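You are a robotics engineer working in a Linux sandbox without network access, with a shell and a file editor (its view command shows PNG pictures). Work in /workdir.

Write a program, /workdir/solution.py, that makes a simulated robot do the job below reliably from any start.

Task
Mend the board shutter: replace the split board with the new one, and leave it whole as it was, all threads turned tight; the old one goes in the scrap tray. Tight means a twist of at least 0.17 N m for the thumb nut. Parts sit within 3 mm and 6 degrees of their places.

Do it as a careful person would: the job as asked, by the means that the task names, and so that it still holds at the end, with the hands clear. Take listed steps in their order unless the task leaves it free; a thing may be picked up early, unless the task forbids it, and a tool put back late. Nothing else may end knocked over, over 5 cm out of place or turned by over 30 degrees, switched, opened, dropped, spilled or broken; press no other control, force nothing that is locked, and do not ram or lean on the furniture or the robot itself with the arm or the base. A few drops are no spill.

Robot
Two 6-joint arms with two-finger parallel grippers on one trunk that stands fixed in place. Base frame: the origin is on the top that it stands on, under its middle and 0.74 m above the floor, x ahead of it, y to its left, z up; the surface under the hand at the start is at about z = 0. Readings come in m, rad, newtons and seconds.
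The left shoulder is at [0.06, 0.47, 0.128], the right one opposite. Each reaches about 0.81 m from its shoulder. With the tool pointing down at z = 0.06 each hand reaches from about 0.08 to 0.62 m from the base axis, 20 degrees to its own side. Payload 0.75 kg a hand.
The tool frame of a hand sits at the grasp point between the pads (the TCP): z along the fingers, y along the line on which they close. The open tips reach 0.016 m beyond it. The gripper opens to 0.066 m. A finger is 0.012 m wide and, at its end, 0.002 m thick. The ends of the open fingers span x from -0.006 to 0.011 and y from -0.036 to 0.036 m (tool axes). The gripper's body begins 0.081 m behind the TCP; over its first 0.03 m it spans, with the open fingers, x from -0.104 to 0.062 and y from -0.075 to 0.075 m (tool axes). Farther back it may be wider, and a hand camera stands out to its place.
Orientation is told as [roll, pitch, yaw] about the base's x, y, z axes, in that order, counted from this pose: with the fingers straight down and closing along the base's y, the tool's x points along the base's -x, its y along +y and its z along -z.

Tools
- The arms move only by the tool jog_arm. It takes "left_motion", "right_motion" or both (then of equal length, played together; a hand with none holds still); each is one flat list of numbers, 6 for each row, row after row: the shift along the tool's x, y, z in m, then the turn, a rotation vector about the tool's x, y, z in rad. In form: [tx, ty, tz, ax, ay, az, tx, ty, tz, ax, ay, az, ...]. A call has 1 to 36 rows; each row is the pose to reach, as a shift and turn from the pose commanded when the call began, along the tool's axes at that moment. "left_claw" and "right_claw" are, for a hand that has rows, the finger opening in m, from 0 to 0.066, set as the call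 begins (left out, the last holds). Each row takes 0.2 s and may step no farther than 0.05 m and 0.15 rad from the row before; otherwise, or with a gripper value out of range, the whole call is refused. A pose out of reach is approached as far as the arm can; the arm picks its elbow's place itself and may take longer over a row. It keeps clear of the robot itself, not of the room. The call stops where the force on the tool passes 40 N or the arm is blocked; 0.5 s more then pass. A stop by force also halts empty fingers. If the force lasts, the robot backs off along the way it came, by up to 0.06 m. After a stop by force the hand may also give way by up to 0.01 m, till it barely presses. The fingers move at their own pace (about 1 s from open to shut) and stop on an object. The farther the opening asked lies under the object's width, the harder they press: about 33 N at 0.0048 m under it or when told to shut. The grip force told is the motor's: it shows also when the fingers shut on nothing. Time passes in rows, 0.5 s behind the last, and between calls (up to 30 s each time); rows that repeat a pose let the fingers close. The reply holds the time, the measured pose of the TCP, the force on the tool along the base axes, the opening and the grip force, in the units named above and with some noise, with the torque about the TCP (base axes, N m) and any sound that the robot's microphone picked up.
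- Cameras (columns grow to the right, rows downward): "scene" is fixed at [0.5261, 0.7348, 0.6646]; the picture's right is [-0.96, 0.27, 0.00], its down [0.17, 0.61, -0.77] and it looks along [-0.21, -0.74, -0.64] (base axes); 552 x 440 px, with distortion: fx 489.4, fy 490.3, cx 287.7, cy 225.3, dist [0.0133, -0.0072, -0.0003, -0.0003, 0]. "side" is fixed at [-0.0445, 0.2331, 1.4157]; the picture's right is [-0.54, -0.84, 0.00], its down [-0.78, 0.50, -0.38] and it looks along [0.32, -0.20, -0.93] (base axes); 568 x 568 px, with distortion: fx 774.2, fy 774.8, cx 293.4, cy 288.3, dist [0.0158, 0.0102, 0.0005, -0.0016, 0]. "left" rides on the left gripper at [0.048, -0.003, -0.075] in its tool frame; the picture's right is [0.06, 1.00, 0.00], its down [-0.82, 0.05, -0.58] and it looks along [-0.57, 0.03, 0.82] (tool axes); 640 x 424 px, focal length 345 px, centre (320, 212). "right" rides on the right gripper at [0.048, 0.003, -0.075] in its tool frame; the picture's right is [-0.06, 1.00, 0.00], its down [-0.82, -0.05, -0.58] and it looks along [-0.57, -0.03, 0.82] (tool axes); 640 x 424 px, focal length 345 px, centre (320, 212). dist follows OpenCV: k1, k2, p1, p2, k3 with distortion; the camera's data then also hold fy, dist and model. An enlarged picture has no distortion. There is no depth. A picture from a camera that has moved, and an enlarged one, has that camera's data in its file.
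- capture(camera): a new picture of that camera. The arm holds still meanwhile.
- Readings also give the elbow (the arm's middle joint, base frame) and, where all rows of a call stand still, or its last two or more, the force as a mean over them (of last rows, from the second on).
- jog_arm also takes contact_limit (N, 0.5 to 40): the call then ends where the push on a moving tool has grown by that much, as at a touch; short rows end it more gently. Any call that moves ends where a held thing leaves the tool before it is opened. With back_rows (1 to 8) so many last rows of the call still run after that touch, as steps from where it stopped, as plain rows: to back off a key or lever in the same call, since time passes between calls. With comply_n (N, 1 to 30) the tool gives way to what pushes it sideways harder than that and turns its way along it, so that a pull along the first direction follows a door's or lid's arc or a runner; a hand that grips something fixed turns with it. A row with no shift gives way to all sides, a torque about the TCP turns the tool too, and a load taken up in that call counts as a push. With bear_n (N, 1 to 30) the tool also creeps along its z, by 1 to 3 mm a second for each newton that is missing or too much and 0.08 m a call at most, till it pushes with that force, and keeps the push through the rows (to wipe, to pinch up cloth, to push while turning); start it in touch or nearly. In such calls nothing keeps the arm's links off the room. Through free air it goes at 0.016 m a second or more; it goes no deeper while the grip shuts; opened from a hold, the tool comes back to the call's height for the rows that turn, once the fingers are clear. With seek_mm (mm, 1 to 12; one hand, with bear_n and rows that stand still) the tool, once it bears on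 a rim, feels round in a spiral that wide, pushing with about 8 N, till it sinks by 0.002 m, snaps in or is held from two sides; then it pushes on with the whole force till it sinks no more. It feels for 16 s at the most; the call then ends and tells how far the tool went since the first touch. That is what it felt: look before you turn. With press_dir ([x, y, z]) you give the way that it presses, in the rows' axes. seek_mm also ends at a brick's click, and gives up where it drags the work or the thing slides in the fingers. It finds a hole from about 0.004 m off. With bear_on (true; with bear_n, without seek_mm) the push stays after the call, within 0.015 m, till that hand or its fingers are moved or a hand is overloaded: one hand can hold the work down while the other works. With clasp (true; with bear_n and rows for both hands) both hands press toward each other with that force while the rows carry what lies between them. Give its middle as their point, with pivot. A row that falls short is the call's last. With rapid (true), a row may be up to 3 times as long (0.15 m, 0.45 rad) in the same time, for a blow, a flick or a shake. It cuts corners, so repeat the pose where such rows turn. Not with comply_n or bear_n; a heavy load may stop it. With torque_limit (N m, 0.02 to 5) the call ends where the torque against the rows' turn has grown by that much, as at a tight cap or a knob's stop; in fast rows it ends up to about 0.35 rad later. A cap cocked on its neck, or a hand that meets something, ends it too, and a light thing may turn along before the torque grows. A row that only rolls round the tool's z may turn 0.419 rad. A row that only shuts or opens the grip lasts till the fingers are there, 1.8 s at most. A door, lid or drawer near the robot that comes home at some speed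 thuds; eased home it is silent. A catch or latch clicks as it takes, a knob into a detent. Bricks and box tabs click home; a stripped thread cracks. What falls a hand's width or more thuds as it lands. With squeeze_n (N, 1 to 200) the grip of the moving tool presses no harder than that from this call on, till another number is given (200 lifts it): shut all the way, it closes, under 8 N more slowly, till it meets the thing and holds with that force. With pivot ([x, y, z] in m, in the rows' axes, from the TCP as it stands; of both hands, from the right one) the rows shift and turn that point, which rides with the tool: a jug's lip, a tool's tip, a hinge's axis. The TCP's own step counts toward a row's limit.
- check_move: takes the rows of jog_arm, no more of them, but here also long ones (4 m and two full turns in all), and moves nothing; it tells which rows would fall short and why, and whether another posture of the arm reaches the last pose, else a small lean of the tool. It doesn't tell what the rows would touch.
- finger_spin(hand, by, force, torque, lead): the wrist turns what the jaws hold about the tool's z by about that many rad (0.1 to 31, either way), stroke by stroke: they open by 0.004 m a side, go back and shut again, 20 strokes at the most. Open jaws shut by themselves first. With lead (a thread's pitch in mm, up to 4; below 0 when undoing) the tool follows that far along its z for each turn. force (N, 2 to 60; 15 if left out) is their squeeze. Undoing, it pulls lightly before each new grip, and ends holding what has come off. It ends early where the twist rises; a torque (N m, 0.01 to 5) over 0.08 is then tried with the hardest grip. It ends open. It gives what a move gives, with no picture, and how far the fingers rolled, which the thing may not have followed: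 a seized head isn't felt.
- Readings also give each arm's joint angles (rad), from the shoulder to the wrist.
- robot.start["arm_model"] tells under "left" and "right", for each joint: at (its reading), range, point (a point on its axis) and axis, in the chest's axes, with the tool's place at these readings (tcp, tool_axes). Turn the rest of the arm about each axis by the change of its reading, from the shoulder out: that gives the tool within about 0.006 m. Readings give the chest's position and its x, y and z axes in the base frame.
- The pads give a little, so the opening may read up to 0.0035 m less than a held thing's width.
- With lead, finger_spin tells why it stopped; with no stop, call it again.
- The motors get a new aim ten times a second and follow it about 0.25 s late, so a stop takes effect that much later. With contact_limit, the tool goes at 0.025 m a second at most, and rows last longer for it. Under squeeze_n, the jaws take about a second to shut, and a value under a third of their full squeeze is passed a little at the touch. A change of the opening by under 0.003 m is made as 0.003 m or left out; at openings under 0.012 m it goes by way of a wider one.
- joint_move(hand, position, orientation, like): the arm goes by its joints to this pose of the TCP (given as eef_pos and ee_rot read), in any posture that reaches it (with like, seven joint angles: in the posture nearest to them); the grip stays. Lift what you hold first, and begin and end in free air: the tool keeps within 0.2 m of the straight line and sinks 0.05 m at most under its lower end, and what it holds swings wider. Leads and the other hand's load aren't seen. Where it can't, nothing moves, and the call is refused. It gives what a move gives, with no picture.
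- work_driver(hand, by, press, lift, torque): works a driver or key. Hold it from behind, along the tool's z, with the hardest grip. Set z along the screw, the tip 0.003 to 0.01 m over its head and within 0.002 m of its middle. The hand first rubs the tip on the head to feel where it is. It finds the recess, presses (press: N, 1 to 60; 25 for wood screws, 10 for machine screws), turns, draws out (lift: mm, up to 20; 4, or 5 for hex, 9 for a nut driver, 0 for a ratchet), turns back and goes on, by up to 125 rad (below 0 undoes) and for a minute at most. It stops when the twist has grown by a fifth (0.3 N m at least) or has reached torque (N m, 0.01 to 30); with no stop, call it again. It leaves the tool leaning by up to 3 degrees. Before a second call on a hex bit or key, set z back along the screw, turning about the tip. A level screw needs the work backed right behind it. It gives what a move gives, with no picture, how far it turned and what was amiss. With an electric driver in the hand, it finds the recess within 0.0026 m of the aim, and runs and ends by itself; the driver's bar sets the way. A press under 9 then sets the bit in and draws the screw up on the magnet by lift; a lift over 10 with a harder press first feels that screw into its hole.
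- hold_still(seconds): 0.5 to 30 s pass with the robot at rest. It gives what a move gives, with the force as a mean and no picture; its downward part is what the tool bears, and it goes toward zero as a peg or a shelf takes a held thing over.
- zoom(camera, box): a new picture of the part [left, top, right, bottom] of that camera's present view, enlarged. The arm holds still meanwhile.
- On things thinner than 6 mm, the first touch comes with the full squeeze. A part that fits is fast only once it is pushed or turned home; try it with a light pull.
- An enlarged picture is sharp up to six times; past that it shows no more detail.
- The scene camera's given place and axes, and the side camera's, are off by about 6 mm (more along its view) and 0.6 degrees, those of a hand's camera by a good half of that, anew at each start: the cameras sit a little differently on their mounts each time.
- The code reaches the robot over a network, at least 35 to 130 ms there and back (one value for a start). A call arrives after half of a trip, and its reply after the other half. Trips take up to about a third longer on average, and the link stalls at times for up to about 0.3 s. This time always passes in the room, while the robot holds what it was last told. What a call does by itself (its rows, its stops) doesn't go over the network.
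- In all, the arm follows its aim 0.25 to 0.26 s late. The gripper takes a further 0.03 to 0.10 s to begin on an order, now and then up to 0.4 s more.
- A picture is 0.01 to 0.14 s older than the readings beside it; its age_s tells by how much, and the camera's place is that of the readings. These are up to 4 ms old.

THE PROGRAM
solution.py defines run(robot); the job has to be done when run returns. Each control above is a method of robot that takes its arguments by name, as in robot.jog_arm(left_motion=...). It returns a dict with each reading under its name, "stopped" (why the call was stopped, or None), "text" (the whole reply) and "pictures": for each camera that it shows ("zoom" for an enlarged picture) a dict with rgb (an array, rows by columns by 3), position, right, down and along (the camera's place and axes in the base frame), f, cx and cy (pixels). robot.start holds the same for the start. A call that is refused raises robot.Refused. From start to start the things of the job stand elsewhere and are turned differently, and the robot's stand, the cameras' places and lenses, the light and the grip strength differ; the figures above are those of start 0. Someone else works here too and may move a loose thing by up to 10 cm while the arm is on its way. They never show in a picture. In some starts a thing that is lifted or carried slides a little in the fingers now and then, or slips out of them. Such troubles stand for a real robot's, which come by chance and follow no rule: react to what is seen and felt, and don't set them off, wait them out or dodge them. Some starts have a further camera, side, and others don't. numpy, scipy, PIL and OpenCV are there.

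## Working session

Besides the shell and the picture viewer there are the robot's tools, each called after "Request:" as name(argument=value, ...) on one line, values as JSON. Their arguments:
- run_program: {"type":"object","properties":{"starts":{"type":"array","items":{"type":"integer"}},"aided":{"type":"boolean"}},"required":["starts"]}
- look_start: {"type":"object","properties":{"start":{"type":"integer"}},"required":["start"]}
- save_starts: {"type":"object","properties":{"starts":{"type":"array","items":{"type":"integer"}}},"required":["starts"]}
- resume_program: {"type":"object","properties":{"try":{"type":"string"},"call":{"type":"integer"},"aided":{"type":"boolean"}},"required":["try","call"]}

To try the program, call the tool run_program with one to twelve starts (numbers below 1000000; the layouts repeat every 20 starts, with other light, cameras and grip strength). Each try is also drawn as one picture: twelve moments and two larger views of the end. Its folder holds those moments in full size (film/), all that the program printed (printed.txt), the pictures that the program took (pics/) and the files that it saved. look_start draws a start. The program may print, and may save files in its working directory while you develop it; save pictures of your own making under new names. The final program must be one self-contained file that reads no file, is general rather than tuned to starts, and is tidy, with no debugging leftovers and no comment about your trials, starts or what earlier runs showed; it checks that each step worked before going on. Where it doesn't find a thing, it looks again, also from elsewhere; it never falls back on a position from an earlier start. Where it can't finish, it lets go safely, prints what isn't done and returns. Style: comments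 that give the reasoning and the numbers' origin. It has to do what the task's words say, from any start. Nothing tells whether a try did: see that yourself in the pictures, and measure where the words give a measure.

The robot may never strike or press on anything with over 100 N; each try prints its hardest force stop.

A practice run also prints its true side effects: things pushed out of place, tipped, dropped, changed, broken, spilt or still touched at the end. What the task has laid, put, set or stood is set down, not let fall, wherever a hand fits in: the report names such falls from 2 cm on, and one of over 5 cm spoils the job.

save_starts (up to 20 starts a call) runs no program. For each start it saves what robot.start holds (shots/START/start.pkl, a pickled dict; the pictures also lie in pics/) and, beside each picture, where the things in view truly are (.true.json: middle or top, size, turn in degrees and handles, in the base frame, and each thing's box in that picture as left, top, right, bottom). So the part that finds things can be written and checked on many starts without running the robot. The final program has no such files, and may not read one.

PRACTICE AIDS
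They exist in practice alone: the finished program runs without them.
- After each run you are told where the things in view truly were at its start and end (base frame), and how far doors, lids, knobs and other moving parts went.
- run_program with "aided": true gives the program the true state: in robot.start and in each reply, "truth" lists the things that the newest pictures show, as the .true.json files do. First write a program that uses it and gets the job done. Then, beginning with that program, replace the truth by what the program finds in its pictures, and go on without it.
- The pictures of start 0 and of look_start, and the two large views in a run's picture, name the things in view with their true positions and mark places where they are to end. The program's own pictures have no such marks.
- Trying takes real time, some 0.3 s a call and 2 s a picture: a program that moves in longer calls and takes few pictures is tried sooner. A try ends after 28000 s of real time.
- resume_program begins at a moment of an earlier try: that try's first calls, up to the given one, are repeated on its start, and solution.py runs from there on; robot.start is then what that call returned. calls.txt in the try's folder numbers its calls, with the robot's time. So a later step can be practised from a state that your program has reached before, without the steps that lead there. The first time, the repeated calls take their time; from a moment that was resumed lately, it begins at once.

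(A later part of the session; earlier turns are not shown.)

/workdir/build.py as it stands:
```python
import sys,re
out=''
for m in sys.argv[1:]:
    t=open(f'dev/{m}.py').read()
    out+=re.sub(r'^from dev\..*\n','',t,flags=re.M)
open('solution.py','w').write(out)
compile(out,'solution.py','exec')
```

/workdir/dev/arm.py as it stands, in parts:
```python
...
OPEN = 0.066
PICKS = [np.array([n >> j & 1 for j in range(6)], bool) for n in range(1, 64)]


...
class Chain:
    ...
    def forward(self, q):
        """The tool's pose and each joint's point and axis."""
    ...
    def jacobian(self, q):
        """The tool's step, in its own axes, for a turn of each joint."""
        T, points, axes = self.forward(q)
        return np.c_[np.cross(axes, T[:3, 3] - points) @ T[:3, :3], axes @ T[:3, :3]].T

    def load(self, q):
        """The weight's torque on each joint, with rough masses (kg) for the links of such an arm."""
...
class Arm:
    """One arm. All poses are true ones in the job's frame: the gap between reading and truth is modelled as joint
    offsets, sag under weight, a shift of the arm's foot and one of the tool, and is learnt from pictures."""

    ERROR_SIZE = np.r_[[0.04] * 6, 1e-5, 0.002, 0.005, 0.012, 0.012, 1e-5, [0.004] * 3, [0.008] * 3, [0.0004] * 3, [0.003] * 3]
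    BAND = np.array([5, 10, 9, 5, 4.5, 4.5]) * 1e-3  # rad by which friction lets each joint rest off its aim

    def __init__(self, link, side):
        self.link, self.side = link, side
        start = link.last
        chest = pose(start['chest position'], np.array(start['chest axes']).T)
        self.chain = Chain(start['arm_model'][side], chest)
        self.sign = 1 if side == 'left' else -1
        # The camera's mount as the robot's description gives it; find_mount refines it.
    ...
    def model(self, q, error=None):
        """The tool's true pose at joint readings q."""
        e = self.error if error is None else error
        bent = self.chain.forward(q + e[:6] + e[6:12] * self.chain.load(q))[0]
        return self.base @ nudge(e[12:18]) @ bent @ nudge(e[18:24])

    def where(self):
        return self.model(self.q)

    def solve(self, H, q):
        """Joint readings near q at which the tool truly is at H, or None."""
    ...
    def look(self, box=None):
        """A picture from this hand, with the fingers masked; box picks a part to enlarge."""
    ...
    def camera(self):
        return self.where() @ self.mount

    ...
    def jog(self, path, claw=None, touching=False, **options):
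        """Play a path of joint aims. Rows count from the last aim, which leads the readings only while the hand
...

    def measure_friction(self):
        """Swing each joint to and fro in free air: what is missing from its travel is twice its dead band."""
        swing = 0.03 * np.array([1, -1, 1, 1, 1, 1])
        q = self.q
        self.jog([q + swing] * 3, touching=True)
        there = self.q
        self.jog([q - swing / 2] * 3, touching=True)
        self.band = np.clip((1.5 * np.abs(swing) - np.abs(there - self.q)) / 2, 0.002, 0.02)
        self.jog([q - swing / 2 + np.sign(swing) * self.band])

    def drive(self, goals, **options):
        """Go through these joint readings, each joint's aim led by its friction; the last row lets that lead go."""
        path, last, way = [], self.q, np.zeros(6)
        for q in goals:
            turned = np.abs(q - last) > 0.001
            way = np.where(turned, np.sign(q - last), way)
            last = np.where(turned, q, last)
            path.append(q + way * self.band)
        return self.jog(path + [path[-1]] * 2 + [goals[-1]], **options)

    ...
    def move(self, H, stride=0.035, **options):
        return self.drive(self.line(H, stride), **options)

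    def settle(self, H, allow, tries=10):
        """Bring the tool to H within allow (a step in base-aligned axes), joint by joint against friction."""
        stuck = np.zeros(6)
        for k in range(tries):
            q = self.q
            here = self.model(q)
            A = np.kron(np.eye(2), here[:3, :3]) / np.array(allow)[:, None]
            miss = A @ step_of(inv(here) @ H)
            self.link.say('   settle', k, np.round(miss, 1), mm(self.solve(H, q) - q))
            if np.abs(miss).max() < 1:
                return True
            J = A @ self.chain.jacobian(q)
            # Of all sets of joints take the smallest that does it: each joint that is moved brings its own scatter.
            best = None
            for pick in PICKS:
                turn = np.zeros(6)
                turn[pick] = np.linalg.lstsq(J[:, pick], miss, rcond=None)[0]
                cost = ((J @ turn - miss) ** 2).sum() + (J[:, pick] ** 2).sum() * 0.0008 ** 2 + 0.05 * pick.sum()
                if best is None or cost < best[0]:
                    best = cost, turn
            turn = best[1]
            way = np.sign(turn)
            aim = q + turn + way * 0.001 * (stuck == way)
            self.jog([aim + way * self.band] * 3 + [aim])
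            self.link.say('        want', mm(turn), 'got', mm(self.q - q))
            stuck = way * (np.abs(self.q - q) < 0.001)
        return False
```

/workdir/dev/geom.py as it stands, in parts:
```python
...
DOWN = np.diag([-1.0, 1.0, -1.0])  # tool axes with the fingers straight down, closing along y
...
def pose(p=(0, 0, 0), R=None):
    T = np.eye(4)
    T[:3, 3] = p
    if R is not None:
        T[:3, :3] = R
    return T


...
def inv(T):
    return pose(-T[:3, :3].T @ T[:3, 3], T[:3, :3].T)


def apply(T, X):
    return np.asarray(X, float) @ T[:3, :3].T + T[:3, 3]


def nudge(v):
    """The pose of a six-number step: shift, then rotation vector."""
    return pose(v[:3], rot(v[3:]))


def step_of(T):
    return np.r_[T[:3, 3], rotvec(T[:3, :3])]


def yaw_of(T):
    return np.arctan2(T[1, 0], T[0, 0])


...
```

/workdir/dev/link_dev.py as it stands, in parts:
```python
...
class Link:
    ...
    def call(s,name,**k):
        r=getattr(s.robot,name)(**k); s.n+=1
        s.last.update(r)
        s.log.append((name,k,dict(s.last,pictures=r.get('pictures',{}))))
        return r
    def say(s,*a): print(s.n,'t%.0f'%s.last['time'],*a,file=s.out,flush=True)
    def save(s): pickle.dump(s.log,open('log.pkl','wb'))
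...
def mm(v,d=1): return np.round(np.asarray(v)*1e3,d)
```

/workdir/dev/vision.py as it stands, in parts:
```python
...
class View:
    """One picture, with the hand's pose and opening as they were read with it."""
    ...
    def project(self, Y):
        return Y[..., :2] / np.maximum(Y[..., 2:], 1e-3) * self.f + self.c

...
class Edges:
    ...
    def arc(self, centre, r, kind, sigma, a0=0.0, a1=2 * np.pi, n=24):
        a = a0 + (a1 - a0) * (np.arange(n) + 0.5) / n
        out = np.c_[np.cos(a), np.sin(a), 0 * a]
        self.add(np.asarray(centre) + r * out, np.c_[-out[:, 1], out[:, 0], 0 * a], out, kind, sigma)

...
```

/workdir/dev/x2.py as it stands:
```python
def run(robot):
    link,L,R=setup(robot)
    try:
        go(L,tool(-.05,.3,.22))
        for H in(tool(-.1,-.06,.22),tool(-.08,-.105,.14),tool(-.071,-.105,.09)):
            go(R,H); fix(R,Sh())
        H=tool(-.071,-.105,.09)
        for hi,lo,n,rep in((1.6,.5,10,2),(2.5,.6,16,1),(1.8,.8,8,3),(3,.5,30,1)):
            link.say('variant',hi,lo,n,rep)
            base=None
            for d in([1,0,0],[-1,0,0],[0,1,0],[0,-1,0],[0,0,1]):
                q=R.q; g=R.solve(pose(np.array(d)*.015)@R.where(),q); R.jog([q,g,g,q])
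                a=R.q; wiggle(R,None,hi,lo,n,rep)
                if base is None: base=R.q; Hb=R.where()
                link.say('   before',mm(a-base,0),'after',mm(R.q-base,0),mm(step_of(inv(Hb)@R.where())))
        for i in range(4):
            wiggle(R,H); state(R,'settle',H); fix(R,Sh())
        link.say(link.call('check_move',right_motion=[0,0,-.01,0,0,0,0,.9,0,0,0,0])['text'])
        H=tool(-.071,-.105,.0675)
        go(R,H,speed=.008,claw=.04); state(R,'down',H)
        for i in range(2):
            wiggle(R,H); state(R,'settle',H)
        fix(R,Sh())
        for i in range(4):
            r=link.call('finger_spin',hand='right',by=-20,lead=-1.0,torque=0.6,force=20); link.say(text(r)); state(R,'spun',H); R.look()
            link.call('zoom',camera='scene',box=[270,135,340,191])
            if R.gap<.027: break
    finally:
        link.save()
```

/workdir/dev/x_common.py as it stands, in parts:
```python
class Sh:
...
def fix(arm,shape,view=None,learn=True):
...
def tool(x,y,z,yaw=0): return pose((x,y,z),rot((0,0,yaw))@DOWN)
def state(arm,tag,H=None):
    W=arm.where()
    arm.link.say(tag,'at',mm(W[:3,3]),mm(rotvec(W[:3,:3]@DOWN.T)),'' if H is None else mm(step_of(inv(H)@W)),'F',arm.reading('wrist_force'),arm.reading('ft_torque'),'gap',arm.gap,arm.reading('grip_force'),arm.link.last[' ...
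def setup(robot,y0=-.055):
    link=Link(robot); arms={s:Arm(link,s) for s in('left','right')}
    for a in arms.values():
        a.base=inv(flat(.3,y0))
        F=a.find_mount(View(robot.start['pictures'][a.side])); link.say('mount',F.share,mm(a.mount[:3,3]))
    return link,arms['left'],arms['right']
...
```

```bash
cd /workdir; ls runs; d=$(ls -d runs/*_start0 | tail -1); cat $d/out.txt | cut -c1-170 | head -120; grep -h band runs/*/out.txt
```

```text
002_start0
003_start0
003_start6
004_start0
005_start0
005_start1
005_start3
005_start5
0 t0 mount 0.9888888888888889 [ 48.   -3.5 -72.7]
0 t0 mount 0.9222222222222223 [ 46.7   4.  -72.2]
0 t0 /workdir/runs/005_start0 True 2
1 t3 park at [-50.5 300.3 199.4] [-5.4 -2.8 -3.6] [ 0.5  0.3  0.6  5.4 -2.8  3.6] F [1.4, -1.1, 0.7] [0.0, -0.01, -0.01] gap 0.0659 0.1 None
4 t6 band L [3.5 7.  6.  2.5 2.  2. ]
7 t9 band L [4.  7.  7.5 3.5 2.5 5. ]
9 t11 fix right 0.93 382 surprise [ 0.9 -1.4  0.8 -6.1 14.9 -2.6] at [-102.4  -61.1  195.2] [-2.  14.   2.4]
11 t13 fix right 0.94 287 surprise [-0.1 -0.4 -0.1 -0.2  1.2  0.7] at [ -78.8 -105.   141.8] [ 1.6 -0.2 -2. ]
14 t16 band R [2. 7. 5. 4. 5. 2.]
17 t19 band R [ 6.  11.   6.5  4.5  5.   3. ]
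18 t20 moved at [ -71.9 -103.7   99.9] [ 1.4  3.2 -3.5] [ 0.9  1.3  0.1 -1.4  3.2  3.5] F [0.9, 0.2, -1.3] [0.06, 0.02, 0.02] gap 0.0659 0.1 None
18 t20    settle 0 [ 2.2 -3.2  0.1 -0.2 -0.5  0.9] [-1.9 -2.6  2.8 -3.8 -0.5 -3.8]
19 t22         want [ 0.   0.   0.  -7.2  3.2  0. ] got [ 0.  0.  0. -9.  5.  0.]
19 t22    settle 1 [-0.2  0.9  0.1  1.2  0.3 -0.1] [-1.9 -2.5  2.8  5.2 -5.6 -3.8]
20 t23         want [ 0.   0.   0.   1.7 -1.8  0. ] got [ 0.  0.  0.  2. -5. -3.]
20 t23    settle 2 [-0.6 -1.7  0.1  0.3  0.4 -0.6] [-1.9 -2.5  2.8  3.2 -0.6 -0.8]
21 t25         want [0.  0.  0.  0.  3.2 2.4] got [0. 0. 0. 2. 7. 0.]
21 t25    settle 3 [ 1.8  1.   0.1  1.2 -0.4 -0.4] [-1.9 -2.5  2.8  1.2 -7.6 -0.8]
22 t26         want [ 0.   0.   0.  -2.2 -3.8  2.5] got [ 0.  0.  0. -6. -5. 10.]
22 t26    settle 4 [-1.7  0.1  0.1  0.9  0.8  1.5] [ -1.9  -2.5   2.8   7.2  -2.6 -10.8]
23 t27         want [ 0.   0.   0.   3.8  1.1 -7.5] got [ 0.  0.  0.  2.  7. -3.]
23 t27    settle 5 [ 0.7  2.7  0.1  1.7 -0.   0.9] [-1.9 -2.5  2.8  5.2 -9.6 -7.8]
24 t29         want [ 0.   0.   0.   1.7 -5.8 -4.5] got [  0.   0.   0.   7.  -9. -12.]
24 t29    settle 6 [ 1.4 -2.8  0.1 -0.1 -0.3 -1.3] [-1.9 -2.6  2.8 -1.8 -0.5  4.2]
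25 t30         want [ 0.   0.   0.  -5.2  3.2  7.4] got [ 0.  0.  0. -5.  5.  3.]
25 t30    settle 7 [ 0.6  0.5  0.1  1.  -0.  -1.1] [-1.9 -2.5  2.8  3.2 -5.6  1.2]
26 t31         want [ 0.   0.   0.   0.  -1.8  4.4] got [  0.  -2.   0.   0. -12.   5.]
26 t31    settle 8 [-2.3 -4.9 -0.6 -1.   1.1  0.1] [-1.9 -0.5  2.8  3.2  6.4 -3.8]
27 t33         want [ 0.   0.   0.   0.  10.6  0. ] got [ 0.  0.  0.  0. 14.  2.]
27 t33    settle 9 [ 1.   1.3 -0.6  1.   0.   0.7] [-1.9 -0.5  2.8  3.2 -7.6 -5.8]
28 t34         want [ 0.   1.   0.   0.  -3.6 -2.6] got [ 0.  2.  0. -2. -4. -2.]
28 t34 settled False at [ -70.7 -105.    99.9] [-5.2 -2.6  0.2] [-0.3 -0.   0.1  5.2 -2.6 -0.2] F [0.4, 0.4, 0.3] [0.01, -0.03, -0.03] gap 0.0659 0.0 None
29 t39 held 13 at [ -70.7 -105.    99.9] [-5.2 -2.6  0.2] [-0.3 -0.   0.1  5.2 -2.6 -0.2] F [0.9, 0.4, -0.3] [0.01, -0.06, -0.06] gap 0.0659 0.0 None
30 t41 moved at [  70.5 -106.8   98.3] [-0.7 10.2 -6. ] [ 0.5 -1.8  1.7  0.7 10.2  6. ] F [0.0, -1.2, -1.1] [-0.02, 0.03, -0.03] gap 0.0659 0.2 None
30 t41    settle 0 [ 1.2  4.5  1.7  0.1 -1.7  1.5] [ 5.2 -1.5 -3.5 -7.1 -2.7  1.4]
31 t42         want [ 4.8  0.  -5.6 -6.1  0.   0. ] got [ 5.  0. -5. -8. -3.  0.]
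31 t42    settle 1 [-1.2 -0.3  0.2  0.1  0.1 -0.4] [ 0.2 -1.5  1.5  0.9  0.2  1.4]
32 t44         want [0.  0.  0.  1.4 2.  0. ] got [0. 0. 0. 3. 9. 0.]
32 t44    settle 2 [ 3.   1.8  0.2  0.8 -1.3 -0.1] [ 0.2 -1.5  1.5 -2.1 -8.7  1.4]
33 t45         want [ 0.   0.   0.  -1.7 -7.   0. ] got [ 0.  0.  0. -5. -9.  0.]
33 t45    settle 3 [-1.9  0.4  0.2  0.3  0.4 -0.5] [ 0.2 -1.5  1.5  2.9  0.2  1.4]
34 t46         want [0.  0.  0.  3.4 2.  0. ] got [ 0.  0. -2.  7.  2. -2.]
34 t46    settle 4 [ 0.1 -2.3 -0.3 -0.5 -0.4 -0.5] [ 0.2 -1.5  3.5 -4.1 -1.7  3.4]
35 t48         want [ 0.   0.   0.  -3.7  2.9  3.1] got [ 0.  0.  0. -7.  1.  0.]
35 t48    settle 5 [-1.9  0.4 -0.3  0.4  0.2 -1. ] [ 0.2 -1.5  3.5  2.9 -2.7  3.4]
36 t49         want [0.  0.  0.  3.3 1.8 3.1] got [0. 0. 0. 7. 6. 4.]
36 t49    settle 6 [ 2.6  0.1 -0.3  0.3 -1.3  0.5] [ 0.2 -1.5  3.5 -4.1 -8.7 -0.6]
37 t50         want [ 0.   0.   0.  -3.8 -4.1  0. ] got [ 0.  0.  0. -7. -7.  2.]
37 t50    settle 7 [-2.2  0.  -0.3  0.3  0.4  0.5] [ 0.2 -1.5  3.5  2.9 -1.7 -2.6]
38 t52         want [ 0.   0.   0.   3.3  2.8 -2.9] got [ 2.  0. -2.  5. 10.  0.]
38 t52    settle 8 [ 3.5 -0.7 -0.9  0.7 -1.1  0.3] [ -1.8  -1.5   5.5  -2.1 -11.7  -2.6]
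39 t53         want [ 0.   0.   3.4 -5.9 -9.1  0. ] got [  0.   0.   0. -10. -14.   0.]
39 t53    settle 9 [-4.8 -2.3 -0.9  0.2  1.6 -0.4] [-1.8 -1.5  5.5  7.9  2.3 -2.6]
40 t54         want [ 0.  -2.4  7.1  4.2  0.   0. ] got [ 0.  0.  9. 12. -7.  0.]
40 t54 settled False at [  70.4 -103.3   98.3] [ 5.7 -0.3 -2.1] [ 0.6  1.7  1.7 -5.7 -0.3  2.1] F [0.2, 0.8, -0.2] [-0.03, -0.01, -0.02] gap 0.0659 0.0 None
41 t59 held 15 at [  69.4 -104.3   98.3] [ 0.8  4.7 -2. ] [ 1.6  0.7  1.7 -0.8  4.7  2. ] F [-0.4, -1.0, -0.5] [-0.01, -0.04, 0.02] gap 0.0659 0.0 None
42 t61 moved at [ -35.6 -103.8  101.2] [-0.  -8.9  6.3] [ 0.6  1.2 -1.2  0.  -8.9 -6.3] F [-0.7, 0.2, -1.4] [0.02, -0.03, -0.01] gap 0.0659 0.0 None
42 t61    settle 0 [ 1.5 -2.9 -1.2  0.   1.5 -1.6] [-7.   2.4  0.9  8.1  1.5 -3.9]
43 t62         want [-7.1  2.8  0.   8.2  2.7 -3.9] got [-12.   1.   2.   8.   0.   0.]
43 t62    settle 1 [-3.9  2.6 -0.2 -0.2  0.2  2.2] [ 5.   1.4 -1.1  0.1  1.5 -3.9]
44 t64         want [ 5.   0.   0.   0.   0.  -3.8] got [ 7.  0.  0. -3. -2. -5.]
44 t64    settle 2 [-0.2 -1.1 -0.2 -0.3  0.7 -1.1] [-2.   1.4 -1.1  3.1  3.5  1.1]
45 t65         want [0.  0.  0.  0.  2.2 4.4] got [0. 0. 0. 2. 3. 0.]
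45 t65    settle 3 [ 1.4 -0.3 -0.2 -0.   0.2 -0.9] [-2.   1.4 -1.1  1.1  0.5  1.1]
46 t66         want [ 0.   0.   0.  -2.6  0.   4.6] got [ 0.  0.  0. -4.  4.  3.]
46 t66    settle 4 [ 1.   2.3 -0.2  0.9  0.4 -0.5] [-2.   1.4 -1.1  5.1 -3.5 -1.9]
47 t68         want [ 0.   0.   0.   1.3 -4.8  1.6] got [  0.   0.   0.   4. -12.   4.]
47 t68    settle 5 [-0.8 -3.7 -0.2 -1.1  0.9  0.9] [-2.   1.4 -1.1  1.1  8.5 -5.9]
48 t69         want [ 0.   0.   0.  -2.5  7.2 -2.4] got [ 0.  0.  0. -4. 15. -6.]
48 t69    settle 6 [ 1.8  3.6 -0.2  1.3  0.1 -1. ] [-2.   1.4 -1.1  5.1 -6.5  0.1]
49 t70         want [ 0.   0.   0.   1.3 -7.8  3.6] got [  0.   0.   0.   2. -12.   9.]
49 t70    settle 7 [-0.7 -1.9 -0.2 -0.6  0.9  1.4] [-2.   1.4 -1.1  3.1  5.5 -8.9]
50 t72         want [ 0.   0.   0.   0.   4.2 -5.6] got [ 0.  0.  0. -2.  5. -9.]
50 t72    settle 8 [-0.1  0.7 -0.2  0.3  0.7 -1. ] [-2.   1.4 -1.1  5.1  0.5  0.1]
51 t73         want [0.  0.  0.  1.4 0.  3.6] got [-2.  0.  2.  4.  0.  0.]
51 t73    settle 9 [ 0.8  2.   0.3  0.3  0.  -0.1] [-0.   1.4 -3.1  1.1  0.5  0.1]
52 t74         want [ 0.   0.   0.   1.  -3.9  0. ] got [ 0.  0.  0.  3. -8.  4.]
52 t74 settled False at [ -34.9 -104.2   99.7] [ 6.6 -2.3 -4.6] [-0.1  0.8  0.3 -6.6 -2.3  4.6] F [1.6, 1.4, 1.0] [-0.04, 0.07, -0.02] gap 0.0659 0.1 None
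53 t79 held 14 at [ -35.1 -104.4   99.4] [ 5.8 -1.7 -4.6] [ 0.1  0.6  0.6 -5.8 -1.7  4.6] F [0.3, 0.9, 0.5] [-0.03, 0.01, 0.01] gap 0.0659 0.1 None
54 t83 moved at [  1.9 -21.5 107.2] [  -9.9    8.5 1568.1] [ 1.5 -1.9  2.8  0.9 11.7  2.7] F [-1.0, 0.9, 0.0] [-0.05, 0.02, 0.02] gap 0.0659 0.0 None
54 t83    settle 0 [-4.7  3.7  2.8  2.   0.1  0.7] [ 2.2 -7.9  2.9  7.  -4.6 -2.1]
55 t84         want [ 0.  -6.3  0.  12.  -1.2 -5.6] got [ 0. -7.  0. 15. -4. -9.]
55 t84    settle 1 [ 0.3 -2.1 -0.4 -0.9 -1.  -0.7] [ 2.2 -0.9  2.9 -8.  -0.6  6.9]
56 t86         want [ 0.   0.   2.2 -3.2  0.   3.5] got [ 0.  0.  4. -3.  0.  5.]
56 t86    settle 2 [ 0.4  1.   0.7 -0.1 -0.9  0.4] [ 2.2 -0.9 -1.1 -5.  -0.6  1.9]
57 t87         want [ 0.  -1.5  0.   0.  -1.9 -1.6] got [0. 0. 0. 0. 0. 0.]
57 t87    settle 3 [ 0.4  1.   0.7 -0.1 -0.9  0.4] [ 2.2 -0.9 -1.1 -5.  -0.6  1.9]
58 t89         want [ 0.  -1.5  0.   0.  -1.9 -1.6] got [ 0.  0.  0.  0. -5. -7.]
58 t89    settle 4 [-0.9 -1.1  0.7 -0.8 -0.5 -1.4] [ 2.2 -0.9 -1.1 -5.   4.4  8.9]
59 t90         want [ 0.  -1.5  0.   0.   3.   5.4] got [ 0. -3.  0.  0.  5.  5.]
59 t90    settle 5 [ 0.4  0.9 -0.6 -0.5 -0.7 -0.1] [ 2.2  2.1 -1.1 -5.  -0.6  3.9]
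59 t90 settled True at [ -0.1 -20.4 110.6] [   5.3    0.8 1571.3] [ 0.4  0.1 -0.6 -3.9 -2.9 -0.5] F [0.7, 1.3, 0.2] [-0.01, 0.03, 0.0] gap 0.0659 0.0 None
60 t94 held 11 at [  0.1 -20.  111.6] [   6.4   -3.5 1571.3] [-0.  -0.1 -1.6 -1.8 -6.3 -0.5] F [1.1, 1.3, -0.6] [-0.06, 0.02, -0.02] gap 0.0659 0.1 None
61 t96 moved at [ -1.2 -20.1  90.3] [  -4.6    0.7 1570.7] [ 0.1  1.2 -0.3  2.5  3.3  0.1] F [0.2, 1.7, 0.7] [0.0, 0.03, 0.05] gap 0.0659 0.1 None
61 t96    settle 0 [ 3.   0.2 -0.3  0.6  0.4  0. ] [-3.8  1.6 -1.5  4.  -1.7 -5.1]
62 t97         want [-3.8  0.   0.   4.  -3.4 -5.1] got [-6.  0.  0.  9. -6. -5.]
62 t97    settle 1 [-0.8 -1.  -0.3 -1.  -0.3  0.9] [ 2.2  1.6 -1.5 -5.   4.3 -0.1]
63 t99         want [ 0.   0.   0.   0.   2.7 -3.8] got [ 0.  0.  0. -4.  4. -2.]
63 t99    settle 2 [-1.4  1.7 -0.3 -0.1 -0.1  0.1] [ 2.2  1.6 -1.5 -1.   0.3  1.9]
64 t100         want [ 0.   0.   0.   3.8 -1.4 -1.7] got [ 0.  0.  2.  7. -5.  0.]
64 t100    settle 3 [ 0.9 -0.9  0.3 -1.1 -0.8  0.7] [ 2.2  1.6 -3.5 -8.   5.3  1.9]
65 t101         want [ 0.   0.   0.  -3.1  0.  -1.8] got [ 0.  0.  0. -3.  7. -9.]
65 t101    settle 4 [ 1.5  2.8  0.3  0.1 -1.  -1.8] [ 2.2  1.6 -3.5 -5.  -1.7 10.9]
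66 t103         want [ 0.   0.   0.   0.  -6.1  7.2] got [ 0.  0. -2.  0. -9.  6.]
66 t103    settle 5 [-1.6 -2.2 -0.3 -1.5 -0.  -0.3] [ 2.2  1.6 -1.5 -5.   7.3  4.9]
67 t104         want [0.  0.  0.  0.  5.7 1.2] got [0. 0. 0. 2. 9. 5.]
67 t104    settle 6 [ 1.6  1.1 -0.3 -0.4 -1.1  1.1] [ 2.2  1.6 -1.5 -7.  -1.7 -0.1]
68 t105         want [ 0.   0.   0.  -2.2 -3.3 -3.7] got [  0.   0.   0.  -4. -11.  -4.]
68 t105    settle 7 [-2.9 -2.6 -0.3 -1.6  0.4 -0.2] [ 2.2  1.6 -1.5 -3.   9.3  3.9]
69 t107         want [0.  0.  0.  1.9 7.6 0. ] got [ 0.  0.  0.  4. 16.  0.]
69 t107    settle 8 [ 2.9  3.2 -0.3  0.4 -1.5  0.1] [ 2.2  1.6 -1.5 -7.  -6.7  3.9]
70 t108         want [ 0.   0.   0.  -2.2 -8.3  0. ] got [  0.   0.   0.  -7. -16.   0.]
70 t108    settle 9 [-4.1 -1.8 -0.3 -1.3  0.8 -0.4] [ 2.2  1.6 -1.5  0.   9.3  3.9]
71 t110         want [0.  0.  0.  5.  7.6 0. ] got [ 0. -2.  0. 10. 11. -1.]
71 t110 settled False at [ -1.1 -20.1  91.2] [  10.4    2.  1570.6] [ 0.1  1.1 -1.2 -7.9 -5.3  0.2] F [1.0, 1.2, -0.3] [0.0, 0.03, -0.01] gap 0.0659 0.0 None
72 t114 held 13 at [ -1.1 -20.1  91.2] [  10.4    2.  1570.6] [ 0.1  1.1 -1.2 -7.9 -5.3  0.2] F [1.0, 0.8, 0.2] [-0.01, 0.03, 0.02] gap 0.0659 0.1 None
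73 t118 moved at [   0.5 -300.6   91.5] [15.  -4.4 -5.1] [ -0.5  -0.6  -1.5 -15.   -4.4   5.1] F [-0.1, 0.2, 1.5] [0.01, -0.08, -0.01] gap 0.0659 0.0 None
73 t118    settle 0 [-1.3  1.5 -1.5 -2.5  0.7  1.3] [ 11.6   8.8  -3.1 -13.3   4.7  12.9]
74 t120         want [ 11.5   7.1   0.  -13.4   0.   12.8] got [ 14.  14.   0. -18.   2.  14.]
74 t120    settle 1 [ 1.5  1.2  2.2  1.  -0.5 -0.9] [-2.4 -5.2 -3.1  4.7  2.7 -1.1]
4 t6 band L [3.5 7.  6.  2.5 2.  2. ]
7 t9 band L [4.  7.  7.5 3.5 2.5 5. ]
14 t16 band R [2. 7. 5. 4. 5. 2.]
17 t19 band R [ 6.  11.   6.5  4.5  5.   3. ]
88 t142 band R [2.  7.5 6.  3.5 2.  2. ]
92 t148 band R [5.  7.  7.  4.5 3.5 3.5]
4 t6 band L [ 6.   9.5 12.   2.   2.   7.5]
7 t9 band L [5.5 8.5 8.  3.5 2.  8.5]
14 t17 band R [2.  7.5 7.5 4.  2.  2. ]
17 t20 band R [3.5 5.  3.  3.5 3.5 5. ]
77 t132 band R [ 2.  11.   7.5  4.   2.   4. ]
81 t138 band R [3.  6.  7.  4.5 2.  3.5]
4 t6 band L [3.5 8.5 9.5 3.5 2.5 2. ]
7 t9 band L [6.  8.5 9.5 2.  2.  6.5]
14 t16 band R [2.5 8.5 8.  3.  4.  5. ]
17 t19 band R [2.  8.5 8.5 6.  3.  3. ]
81 t135 band R [2.  9.5 8.5 3.5 2.  3.5]
85 t140 band R [3.5 4.  7.5 2.  2.  6. ]
4 t6 band L [2.5 5.  6.  2.  3.  4. ]
7 t9 band L [3.  6.5 9.5 2.  2.  4. ]
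14 t18 band R [2.  9.5 8.  5.  2.  2. ]
17 t21 band R [5.  6.5 4.5 2.  2.  6. ]
74 t130 band R [ 2. 12.  4.  2.  4.  2.]
78 t135 band R [4.  7.5 8.5 4.  2.  4. ]
```

```bash
cd /workdir; cat > /tmp/a.py <<'E'
import pickle,numpy as np
from dev.arm import *
import matplotlib; matplotlib.use('Agg'); import matplotlib.pyplot as plt
np.set_printoptions(suppress=True,linewidth=200)
class Lk: pass
fig,ax=plt.subplots(6,1,figsize=(16,13))
for st in (0,1,3,5):
    log=pickle.load(open(f'runs/005_start{st}/log.pkl','rb'))
    lk=Lk(); lk.last=log[0][2]; R=Arm(lk,'right'); C=R.chain.forward(R.q)[0]; a=R.q; q0=R.q
    D=[]
    for n,k,r in log[1:]:
        lk.last=r
        if 'right_motion' in k:
            m=np.array(k['right_motion']).reshape(-1,6)
            push=R.solve(C@nudge(m[-2 if len(m)>1 else 0]),R.q); C=C@nudge(m[-1]); a=R.solve(C,R.q)
            D.append((push,a,q0,R.q))
        q0=R.q
    D=np.array(D)
    for j in range(6):
        d=D[:,3,j]-D[:,2,j]; lead=(D[:,0,j]-D[:,3,j])*1e3
        up=lead[d>.001]; dn=lead[d<-.001]
        print(st,j,'up %.1f+-%.1f dn %.1f+-%.1f band %.1f'%(up.mean(),up.std(),dn.mean(),dn.std(),(up.mean()-dn.mean())/2),len(up),len(dn))
        if st==0:
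            x=np.arange(len(d)); ax[j].scatter(x,lead,c=np.where(d>.001,'r',np.where(d<-.001,'b','k'))); ax[j].plot(x,(D[:,1,j]-D[:,3,j])*1e3,'g-',lw=.6); ax[j].grid()
plt.tight_layout(); plt.savefig('v/p.png',dpi=75)
E
python3 - < /tmp/a.py
```

```text
Traceback (most recent call last):
  File "<stdin>", line 3, in <module>
ModuleNotFoundError: No module named 'matplotlib'
```

```bash
cd /workdir; sed -i '/matplotlib/d; /^fig,ax/d; /^plt/d; /if st==0:/d; /ax\[j\]/d' /tmp/a.py; cat >> /tmp/a.py <<'E'
    if st==0:
        for i in range(8,34): print(i,'moved',np.round((D[i,3]-D[i,2])*1e3),'pushlead',np.round((D[i,0]-D[i,3])*1e3),'rest',np.round((D[i,1]-D[i,3])*1e3))
E
python3 - < /tmp/a.py
```

```text
0 0 up 5.0+-4.2 dn -1.5+-5.0 band 3.3 16 12
0 1 up 6.3+-3.3 dn -10.5+-5.7 band 8.4 17 16
0 2 up 5.3+-3.5 dn -5.6+-4.0 band 5.5 16 12
0 3 up 4.3+-6.0 dn 0.3+-4.8 band 2.0 33 31
0 4 up 1.5+-3.4 dn -3.6+-3.8 band 2.5 31 36
0 5 up 2.8+-5.1 dn -3.4+-5.7 band 3.1 28 24
8 moved [   7.   54.   86.   28. -112.   12.] pushlead [ 4.  7.  6.  9. -6. -3.] rest [-2. -4. -1.  5. -1. -6.]
9 moved [ 0.  0.  0. -9.  5.  0.] pushlead [-2. -4. -1.  2.  2. -6.] rest [-2. -4. -1.  6. -3. -6.]
10 moved [ 0.  0.  0.  2. -5. -3.] pushlead [-2. -4. -1. 11. -5. -3.] rest [-2. -4. -1.  6.  0. -3.]
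11 moved [0. 0. 0. 2. 7. 0.] pushlead [-2. -4. -1.  4.  2.  2.] rest [-2. -4. -1.  4. -3. -1.]
12 moved [ 0.  0.  0. -6. -5. 10.] pushlead [-2. -4. -1.  3. -7. -4.] rest [-2. -4. -1.  8. -2. -7.]
13 moved [ 0.  0.  0.  2.  7. -3.] pushlead [ -2.  -4.  -1.  14.  -3. -15.] rest [ -2.  -4.  -1.  10.  -8. -12.]
14 moved [  0.   0.   0.   7.  -9. -12.] pushlead [ -2.  -4.  -1.   9. -10.  -7.] rest [-2. -4. -1.  4. -5. -4.]
15 moved [ 0.  0.  0. -5.  5.  3.] pushlead [-2. -4. -1. -0. -2.  3.] rest [-2. -4. -1.  4. -7.  0.]
16 moved [  0.  -2.   0.   0. -12.   5.] pushlead [-2. -2. -1.  4. -2.  3.] rest [-2. -2. -1.  4.  3. -0.]
17 moved [ 0.  0.  0.  0. 14.  2.] pushlead [-2. -2. -1.  4.  5. -2.] rest [-2. -2. -1.  4.  0. -2.]
18 moved [ 0.  2.  0. -2. -4. -2.] pushlead [-2.  8. -1.  6. -5. -6.] rest [-2. -3. -1.  6.  0. -3.]
19 moved [-295.  262. -367.   12.  110. -293.] pushlead [ -3.   7. -10.   4.   2.  -4.] rest [ 3. -4. -3. -0. -3. -1.]
20 moved [ 5.  0. -5. -8. -3.  0.] pushlead [  9.  -4. -10.  -3.   0.  -1.] rest [ 3. -4. -4.  2.  0. -1.]
21 moved [0. 0. 0. 3. 9. 0.] pushlead [ 3. -4. -4.  4. -2. -1.] rest [ 3. -4. -4. -0. -7. -1.]
22 moved [ 0.  0.  0. -5. -9.  0.] pushlead [  3.  -4.  -4.  -1. -10.  -1.] rest [ 3. -4. -4.  3. -5. -1.]
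23 moved [ 0.  0. -2.  7.  2. -2.] pushlead [ 3. -4. -2.  4.  0.  1.] rest [ 3. -4. -2. -0. -5.  1.]
24 moved [ 0.  0.  0. -7.  1.  0.] pushlead [ 3. -4. -2. -1.  2.  7.] rest [ 3. -4. -2.  3. -3.  4.]
25 moved [0. 0. 0. 7. 6. 4.] pushlead [ 3. -4. -2.  4. -1.  7.] rest [ 3. -4. -2. -1. -6.  4.]
26 moved [ 0.  0.  0. -7. -7.  2.] pushlead [ 3. -4. -2. -2. -8.  2.] rest [ 3. -4. -2.  3. -3.  2.]
27 moved [ 2.  0. -2.  5. 10.  0.] pushlead [ 1. -4.  0.  5. -5. -4.] rest [  1.  -4.   0.   1. -10.  -1.]
28 moved [  0.   0.   0. -10. -14.   0.] pushlead [  1.  -3.  10.   0. -10.  -1.] rest [ 1. -4.  4.  5. -5. -1.]
29 moved [ 0.  0.  9. 12. -7.  0.] pushlead [  1. -17.   9.   2.   2.  -1.] rest [ 1. -6.  3. -3.  2. -1.]
30 moved [ 208. -211.  295.  -12.  -92.  204.] pushlead [  0. -14.  11.  -1. -10.  -0.] rest [-6. -3.  5.  3. -5. -3.]
31 moved [-12.   1.   2.   8.   0.   0.] pushlead [ -7.  10.   3.   8.   3. -10.] rest [-1. -1.  3.  4. -2. -7.]
32 moved [ 7.  0.  0. -3. -2. -5.] pushlead [  3.  -1.   3.   7.  -0. -10.] rest [-3. -1.  3.  7. -0. -7.]
33 moved [0. 0. 0. 2. 3. 0.] pushlead [-3. -1.  3.  4.  4.  0.] rest [-3. -1.  3.  5. -1. -3.]
1 0 up 3.2+-3.0 dn -2.9+-3.0 band 3.0 16 8
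1 1 up 4.8+-2.3 dn -9.1+-5.3 band 7.0 15 15
1 2 up 3.1+-4.5 dn -4.9+-4.2 band 4.0 16 11
1 3 up 6.9+-6.1 dn 1.2+-6.7 band 2.9 29 26
1 4 up 2.4+-3.7 dn -0.8+-4.1 band 1.6 25 29
1 5 up 0.3+-5.5 dn -6.9+-3.7 band 3.6 26 20
3 0 up 2.2+-2.1 dn -3.4+-3.3 band 2.8 14 9
3 1 up 4.8+-2.3 dn -11.6+-5.3 band 8.2 20 17
3 2 up 8.9+-3.0 dn -4.2+-4.9 band 6.5 15 14
3 3 up 3.5+-6.4 dn -2.5+-5.9 band 3.0 26 24
3 4 up -0.3+-4.7 dn -4.0+-4.2 band 1.8 30 30
3 5 up 5.9+-4.5 dn -3.2+-4.8 band 4.6 17 20
5 0 up 1.9+-2.2 dn -4.8+-2.8 band 3.4 12 12
5 1 up 3.5+-5.4 dn -11.7+-7.1 band 7.6 15 14
5 2 up 3.3+-3.1 dn -7.3+-4.6 band 5.3 14 15
5 3 up 12.3+-5.1 dn 9.0+-5.2 band 1.7 24 23
5 4 up 0.7+-3.4 dn 0.2+-4.0 band 0.3 26 28
5 5 up 0.8+-4.2 dn -8.4+-4.1 band 4.6 25 27
```

```bash
cd /workdir; cat > dev/x3.py <<'E'
import time,os
def run(robot):
    link,L,R=setup(robot)
    try:
        R.band=L.band=np.array([2.5,7,5,2,1.5,2.5])*1e-3
        L.move(tool(-.05,.3,.2))
        R.move(tool(-.071,-.105,.12)); q0=R.q; a=q0.copy(); R.lead=np.zeros(6)
        def step(d,rows=1):
            nonlocal a
            a=a+d; R.jog([a]*rows,touching=True); return mm(R.q-q0,0)
        for j in(4,3,0):
            o=[step(np.eye(6)[j]*s*1e-3) for s in [1]*14+[-1]*20+[1]*6]
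            link.say('joint',j,'\n',np.array(o).T.astype(int))
        for j in(4,3,1):
            o=[]
            for s in(15,-15):
                o.append(step(np.eye(6)[j]*s*1e-3))
                for i in range(5): link.call('hold_still',seconds=.5); o.append(mm(R.q-q0,0))
            link.say('jump',j,'\n',np.array(o).T.astype(int))
    finally:
        link.save()
E
python3 build.py geom vision arm link_dev x_common x3
```

```text
(no output)
```

Request:
run_program(starts=[0])

```text
start 0: the program ran to its end; ended at 131 s after 158 calls; force stops 0; side effects: none; picture: runs/006_start0/film.png
truly, at the start (base frame, m): new board middle [0.471, -0.275, 0.031], turned -90.0 degrees; strap hinge middle [0.289, 0.05, 0.053], turned -90.0 degrees; strap hinge middle [0.289, -0.16, 0.053], turned -90.0 degrees; thumb nut middle [0.229, 0.05, 0.056], turned -90.0 degrees; thumb nut middle [0.371, 0.05, 0.056], turned -90.0 degrees; thumb nut middle [0.229, -0.16, 0.056], turned -90.0 degrees; thumb nut middle [0.371, -0.16, 0.056], turned -90.0 degrees; split board middle [0.3, -0.055, 0.037], turned -90.0 degrees; scrap top [0.47, 0.18, 0.016], turned -90.0 degrees; board shutter middle [0.3, -0.055, 0.036], turned -90.0 degrees; repair jig board middle [0.346, -0.055, 0.012], turned -90.0 degrees; scrap tray middle [0.47, 0.18, 0.027], turned -90.0 degrees; nut dish middle [0.3, -0.365, 0.019], turned -90.0 degrees; leaflet middle [0.631, -0.045, 0.133], turned -90.0 degrees
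truly, at the end (base frame, m): new board middle [0.471, -0.275, 0.031], turned -90.0 degrees; strap hinge middle [0.289, 0.05, 0.053], turned -90.0 degrees; strap hinge middle [0.289, -0.16, 0.053], turned -90.0 degrees; thumb nut middle [0.229, 0.05, 0.056], turned -90.0 degrees; thumb nut middle [0.371, 0.05, 0.056], turned -90.0 degrees; thumb nut middle [0.229, -0.16, 0.056], turned -90.0 degrees; thumb nut middle [0.371, -0.16, 0.056], turned -90.0 degrees; split board middle [0.3, -0.055, 0.037], turned -90.0 degrees; scrap top [0.47, 0.18, 0.016], turned -90.0 degrees; board shutter middle [0.3, -0.055, 0.036], turned -90.0 degrees; repair jig board middle [0.346, -0.055, 0.012], turned -90.0 degrees; nut dish middle [0.3, -0.365, 0.019], turned -90.0 degrees; scrap tray middle [0.47, 0.18, 0.027], turned -90.0 degrees; leaflet middle [0.631, -0.045, 0.133], turned -90.0 degrees
```

```bash
cd /workdir; d=$(ls -d runs/*_start0 | tail -1); cat $d/out.txt
```

```text
0 t0 mount 0.9888888888888889 [ 48.   -3.5 -72.7]
0 t0 mount 0.9222222222222223 [ 46.7   4.  -72.2]
42 t35 joint 4 
 [[ 0  0  0  0  0  0  0  0  0  0  0  0  0  0  0  0  0  0  0  0  0  0  0  0  0  0  0  0  0  0  0  0  0  0  0  0  0  0  0  0]
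 [ 0  0  0  0  0  0  0  0  0  0  0  0  0  0 -1 -1 -1 -1 -1 -1 -1 -1 -1 -1 -1 -1 -1 -1 -1 -1 -1 -1 -1 -1 -1 -1 -1 -1 -1 -1]
 [ 0  0  0  0  0  0  0  0  0  0  0  0  0  0  0  0  0  2  2  2  2  2  0  0  0  0  0  0  0  0  0  0  0  0  0  0  0  0  0  0]
 [ 0  0  0  0  0  0  0  2  3  3  3  3  3  3  3  3  3  3  3  3  3  3  3  2  2  2  2  2  2  0  0  0  0  0  0  0  0  0  0  0]
 [ 3  3  3  3  3  3  3  5  7  7  7  7  9  9  9  9  9  9  9  9  9  9 10  7  5  5  5  5  2  2  2  2  2  2  2  2  2  2  2  2]
 [ 0  0  0  0  0  0  0 -2 -2 -2 -3 -3 -3 -3 -3 -3 -3 -3 -3 -3 -3 -3 -3 -3 -3 -3 -3 -3 -3 -3 -3 -3 -3 -3 -3 -3 -3 -3 -3 -3]]
82 t65 joint 3 
 [[ 0  0  0  0  0  0  0  0  0  0  0  0  0  0  0  0  0  0  0  0  0  0  0  0  0  0  0  0  0  0  0  0  0  0  0  0  0  0  0  0]
 [-1 -1 -1 -1 -1 -1 -1 -1 -1 -1 -1 -1 -1 -1 -1 -1 -1 -1 -1 -1 -1 -1 -1 -1 -1 -1 -1 -1 -1 -1 -1 -1 -1 -1 -1 -1 -1 -1 -1 -1]
 [ 0  0  0  0 -1 -1 -1 -1  0  0 -1 -1 -1 -1 -1 -1 -1 -1 -1 -1 -1 -1 -1 -1 -1 -1 -1 -1 -1 -1 -1 -1 -1 -1 -1 -1 -1 -1 -1 -1]
 [ 0  0  0  2  3  3  3  8  8 10 10 10 10 10 10 10 10 10 10 10 10 10 10  8  8  7  7  7  7  7 -5 -5 -5 -5 -5 -5 -5 -5  0  0]
 [ 2  2  2  0  2  2  2 -2 -2  0  0  2  2  2  2  2  2  2  2  2  2  2  2  3  3  3  3  3  3  3  2  2  2  2  2  3  3  3 -3 -3]
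 [-3 -3 -3 -2  0  0  2  2  2  2  2  2  2  2  2  2  2  2  2  2  2  2  2  2  2  2  2  2  2  2  5  5  5  5  5  5  5  5  5  5]]
122 t95 joint 0 
 [[ 0  0  0  0  0  0  0  0  2  7  7  7  7  7  7  7  7  7  7  9  9  9  9  7  6  6  4  4  2  0  0  0  0  0  0  0  0  0  0  0]
 [-1 -1 -1 -1 -1 -1 -1 -1 -1 -1 -1 -1 -1 -1 -1 -1 -1 -1 -1 -1 -1 -1 -1 -1 -1 -1 -1 -1 -3 -3 -3 -3 -3 -3 -3 -3 -3 -3 -3 -3]
 [-1  0 -1 -1 -1 -1 -1 -1 -1 -1 -1 -1 -1 -1 -1 -1 -1 -1 -1 -1 -1 -1 -1 -1 -1 -1  0  0  0  0  0  0  0  0  0  2  2  2  2  2]
 [ 0  2  2  2  2  3  3  3  3  0  0  0  0  0  0  0 -2 -2 -2 -2 -2 -2 -2  3  3  3  3  3  3  2  0  0  0  0  0  0  0  0  0  0]
 [-3  0  0  0  0  0  0  2  2  3  3  3  3  3  3  3  3  3  3  3  3  3  3  0  0  0 -3 -3 -3 -3 -3 -2 -2 -2 -2 -2 -2 -2 -2 -2]
 [ 5 -2 -3 -3 -3 -3 -3 -3 -2 -2 -2 -2 -2 -2 -2 -2 -2 -2 -2 -2 -2 -2 -2 -2 -2 -2 -2 -2 -3  0  0  0  0  0  0  0  0  0  0  0]]
134 t107 jump 4 
 [[ 0  0  0  0  0  0  0  0  0  0  0  0]
 [-3 -3 -3 -3 -3 -3 -3 -3 -3 -3 -3 -3]
 [ 2  2  2  2  2  2  2  2  2  2  2  2]
 [ 2  2  2  2  2  2  2  2  2  2  2  2]
 [12 14 14 14 14 14  2  2  2  2  2  2]
 [ 0  0  0  0  0  0  0  0  0  0  0  0]]
146 t119 jump 3 
 [[ 0  0  0  0  0  0  0  0  0  0  0  0]
 [-3 -3 -3 -3 -3 -5 -5 -3 -3 -3 -3 -3]
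 [ 2  2  2  2  2  2  2  2  2  2  2  2]
 [15 15 15 15 15 15  3  3  3  3  3  3]
 [ 0  0  0  0  0  0  0  0  0  0 -2 -2]
 [-2 -2 -2 -2 -2 -2  0  0  0  0  0  0]]
158 t131 jump 1 
 [[ 0  0  0  0  0  0  0  0  0  0  0  0]
 [ 9  9  9  9 11 11  6  6  6  6  4  4]
 [ 2  0  0  0  0  0  0  0  0  0  0  0]
 [ 3  3  3  3  3  3  3  3  3  3  3  3]
 [ 2  2  2  2  3  3  0  0  0  0  0  0]
 [ 0  0  0  0  0  0  0  0  0  0  0  0]]
```

```bash
cd /workdir; head -12 runs/004_start0/calls.txt | cut -c1-150; python3 - <<'E'
t=open('dev/arm.py').read()
t=t.replace("np.array([5, 10, 9, 5, 4.5, 4.5])","np.array([2.5, 7, 5, 1, 1, 1.5])")
i=t.index('    def measure_friction'); j=t.index('    def drive(')
t=t[:i]+t[j:]
i=t.index('    def settle(')
t=t[:i]+'''    def settle(self, H, allow=(0.0005, 0.0005, 0.001, 0.012, 0.012, 0.006), tries=6):
        """Bring the tool to H within allow (shift and turn in the job's axes)."""
        for k in range(tries):
            q = self.q
            here = self.model(q)
            A = np.kron(np.eye(2), here[:3, :3]) / np.array(allow)[:, None]
            miss = A @ step_of(inv(here) @ H)
            self.link.say('   settle', k, np.round(miss, 1))
            if np.abs(miss).max() < 1:
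                return True
            J = A @ self.chain.jacobian(q)
            turn = np.linalg.solve(J.T @ J + np.eye(6) / 0.01 ** 2, J.T @ miss)
            way = np.clip(turn / 0.001, -1, 1)
            self.jog([q + turn + way * self.band] * 2 + [q + turn])
        return False

    def roll(self, angle, claw):
        """Set the fingers, then turn the last joint alone."""
        q = self.q
        n = int(abs(angle) / 0.41) + 1
        return self.jog([q + (0, 0, 0, 0, 0, angle * i / n) for i in range(n + 1)], claw)

    def grip(self, claw, **options):
        return self.jog([self.q], claw, **options)
'''
t=t.replace("PICKS = [np.array([n >> j & 1 for j in range(6)], bool) for n in range(1, 64)]\n","")
open('dev/arm.py','w').write(t)
E
cat >> dev/x_common.py <<'E'
import time,os,copy
def zoom_at(arm,X,half=60):
    v=View({'rgb':np.zeros((424,640,3)),'f':344.8,'cx':320,'cy':212}); u=v.project(apply(inv(arm.camera()),X))
    u=np.clip(u,(half,half*.6625),(640-half,424-half*.6625))
    return arm.look([u[0]-half,u[1]-half*.6625,u[0]+half,u[1]+half*.6625])
def keep(link,L,R,**more):
    pickle.dump(([{k:v for k,v in a.__dict__.items() if k!='link'} for a in(L,R)],more),open('/workdir/ck/%.1f.pkl'%link.last['time'],'wb')); link.say('CHECKPOINT %.1f'%link.last['time'])
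def restore(robot):
    link=Link(robot); st,more=pickle.load(open('/workdir/ck/%.1f.pkl'%robot.start['time'],'rb')); arms=[]
    for s in st:
        a=Arm.__new__(Arm); a.__dict__.update(s); a.link=link; arms.append(a)
    return link,arms[0],arms[1],more
def note(arm):
    arm.link.log[-1][2]['cam']=arm.camera(); arm.link.log[-1][2]['tool']=arm.where()
def here_yaw(arm): return yaw_of(arm.where()@pose(R=DOWN))
def roll_to(arm,q6,claw=None): return arm.roll(q6-arm.q[5],claw)
E
mkdir -p ck
cat > dev/x4.py <<'E'
class Sh2(Sh):
    def __init__(s,nuts):
        Sh.__init__(s,False); s.n=nuts
    def outline(s,E,eye,f):
        Sh.outline(s,E,eye,f)
        for x,y in s.n: E.arc((x,y,.064),.0031,'bore',0.0001,n=12); E.arc((x,y,.064),.0121,'gold',0.0003,n=24)
def undo(A,x,y,nuts,park):
    link=A.link
    A.move(tool(x,y,.1),claw=.04); fix(A,Sh2(nuts)); note(A)
    H=tool(x,y,.0675); A.move(H,stride=.01); A.settle(H); state(A,'down',H)
    t=time.time()
    for k in range(8):
        r=roll_to(A,2.9,.035); 
        H=tool(x,y,.0675+.0009*min(k,7),here_yaw(A)); A.settle(H,(.001,.001,.001,.02,.02,.05),2); state(A,'back',H)
        r=roll_to(A,-2.9,0); state(A,'turned q6 %.2f'%A.q[5]); 
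    link.say('real',time.time()-t)
    A.look(); note(A)
    H=pose((0,0,.02))@A.where(); A.move(H,stride=.005); state(A,'lifted',H)
    nuts.remove((x,y))
    A.roll(here_yaw(A)-(2*np.pi if here_yaw(A)<0 and A.q[5]+here_yaw(A)<-1.5 else 0)*-1,None); state(A,'straight q6 %.2f'%A.q[5])
    A.look(); note(A); zoom_at(A,apply(A.where(),(0,0,.008))); note(A)
    H=tool(*park,.095); A.move(H); zoom=H
    H=tool(*park,.034); A.move(H,stride=.01); state(A,'park',H)
    for i in range(3):
        H=pose((0,0,-.002))@H; A.jog([A.solve(H,A.q)-0]*2,touching=True); state(A,'lower',H)
    A.jog([A.q+A.lead],.04,touching=True); A.move(tool(*park,.1)); A.look(); note(A)
def run(robot):
    link,L,R=setup(robot)
    try:
        L.move(tool(-.05,.3,.2))
        for H in(tool(-.1,-.06,.2),tool(-.08,-.105,.14)):
            R.move(H); fix(R,Sh()); note(R)
        nuts=[(x,y) for x in(-.071,.071) for y in(-.105,.105)]
        undo(R,-.071,-.105,nuts,(-.03,-.40)); keep(link,L,R,nuts=nuts)
        R.move(tool(-.071,-.105,.09),claw=.066); fix(R,Sh2(nuts)); note(R); zoom_at(R,(-.071,-.105,.052),53); note(R)
        R.move(tool(-.12,-.105,.09)); fix(R,Sh2(nuts)); note(R); zoom_at(R,(-.071,-.105,.052),53); note(R); keep(link,L,R,nuts=nuts)
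    finally:
        link.save()
E
python3 build.py geom vision arm link_dev x_common x4
```

```text
1 2.1 s jog_arm
2 3.9 s jog_arm
3 4.0 s capture
4 5.5 s jog_arm
5 5.5 s capture
6 6.6 s jog_arm
7 6.6 s capture
8 7.8 s jog_arm
9 12.8 s jog_arm
10 13.9 s jog_arm
11 18.9 s jog_arm
12 20.1 s jog_arm
```

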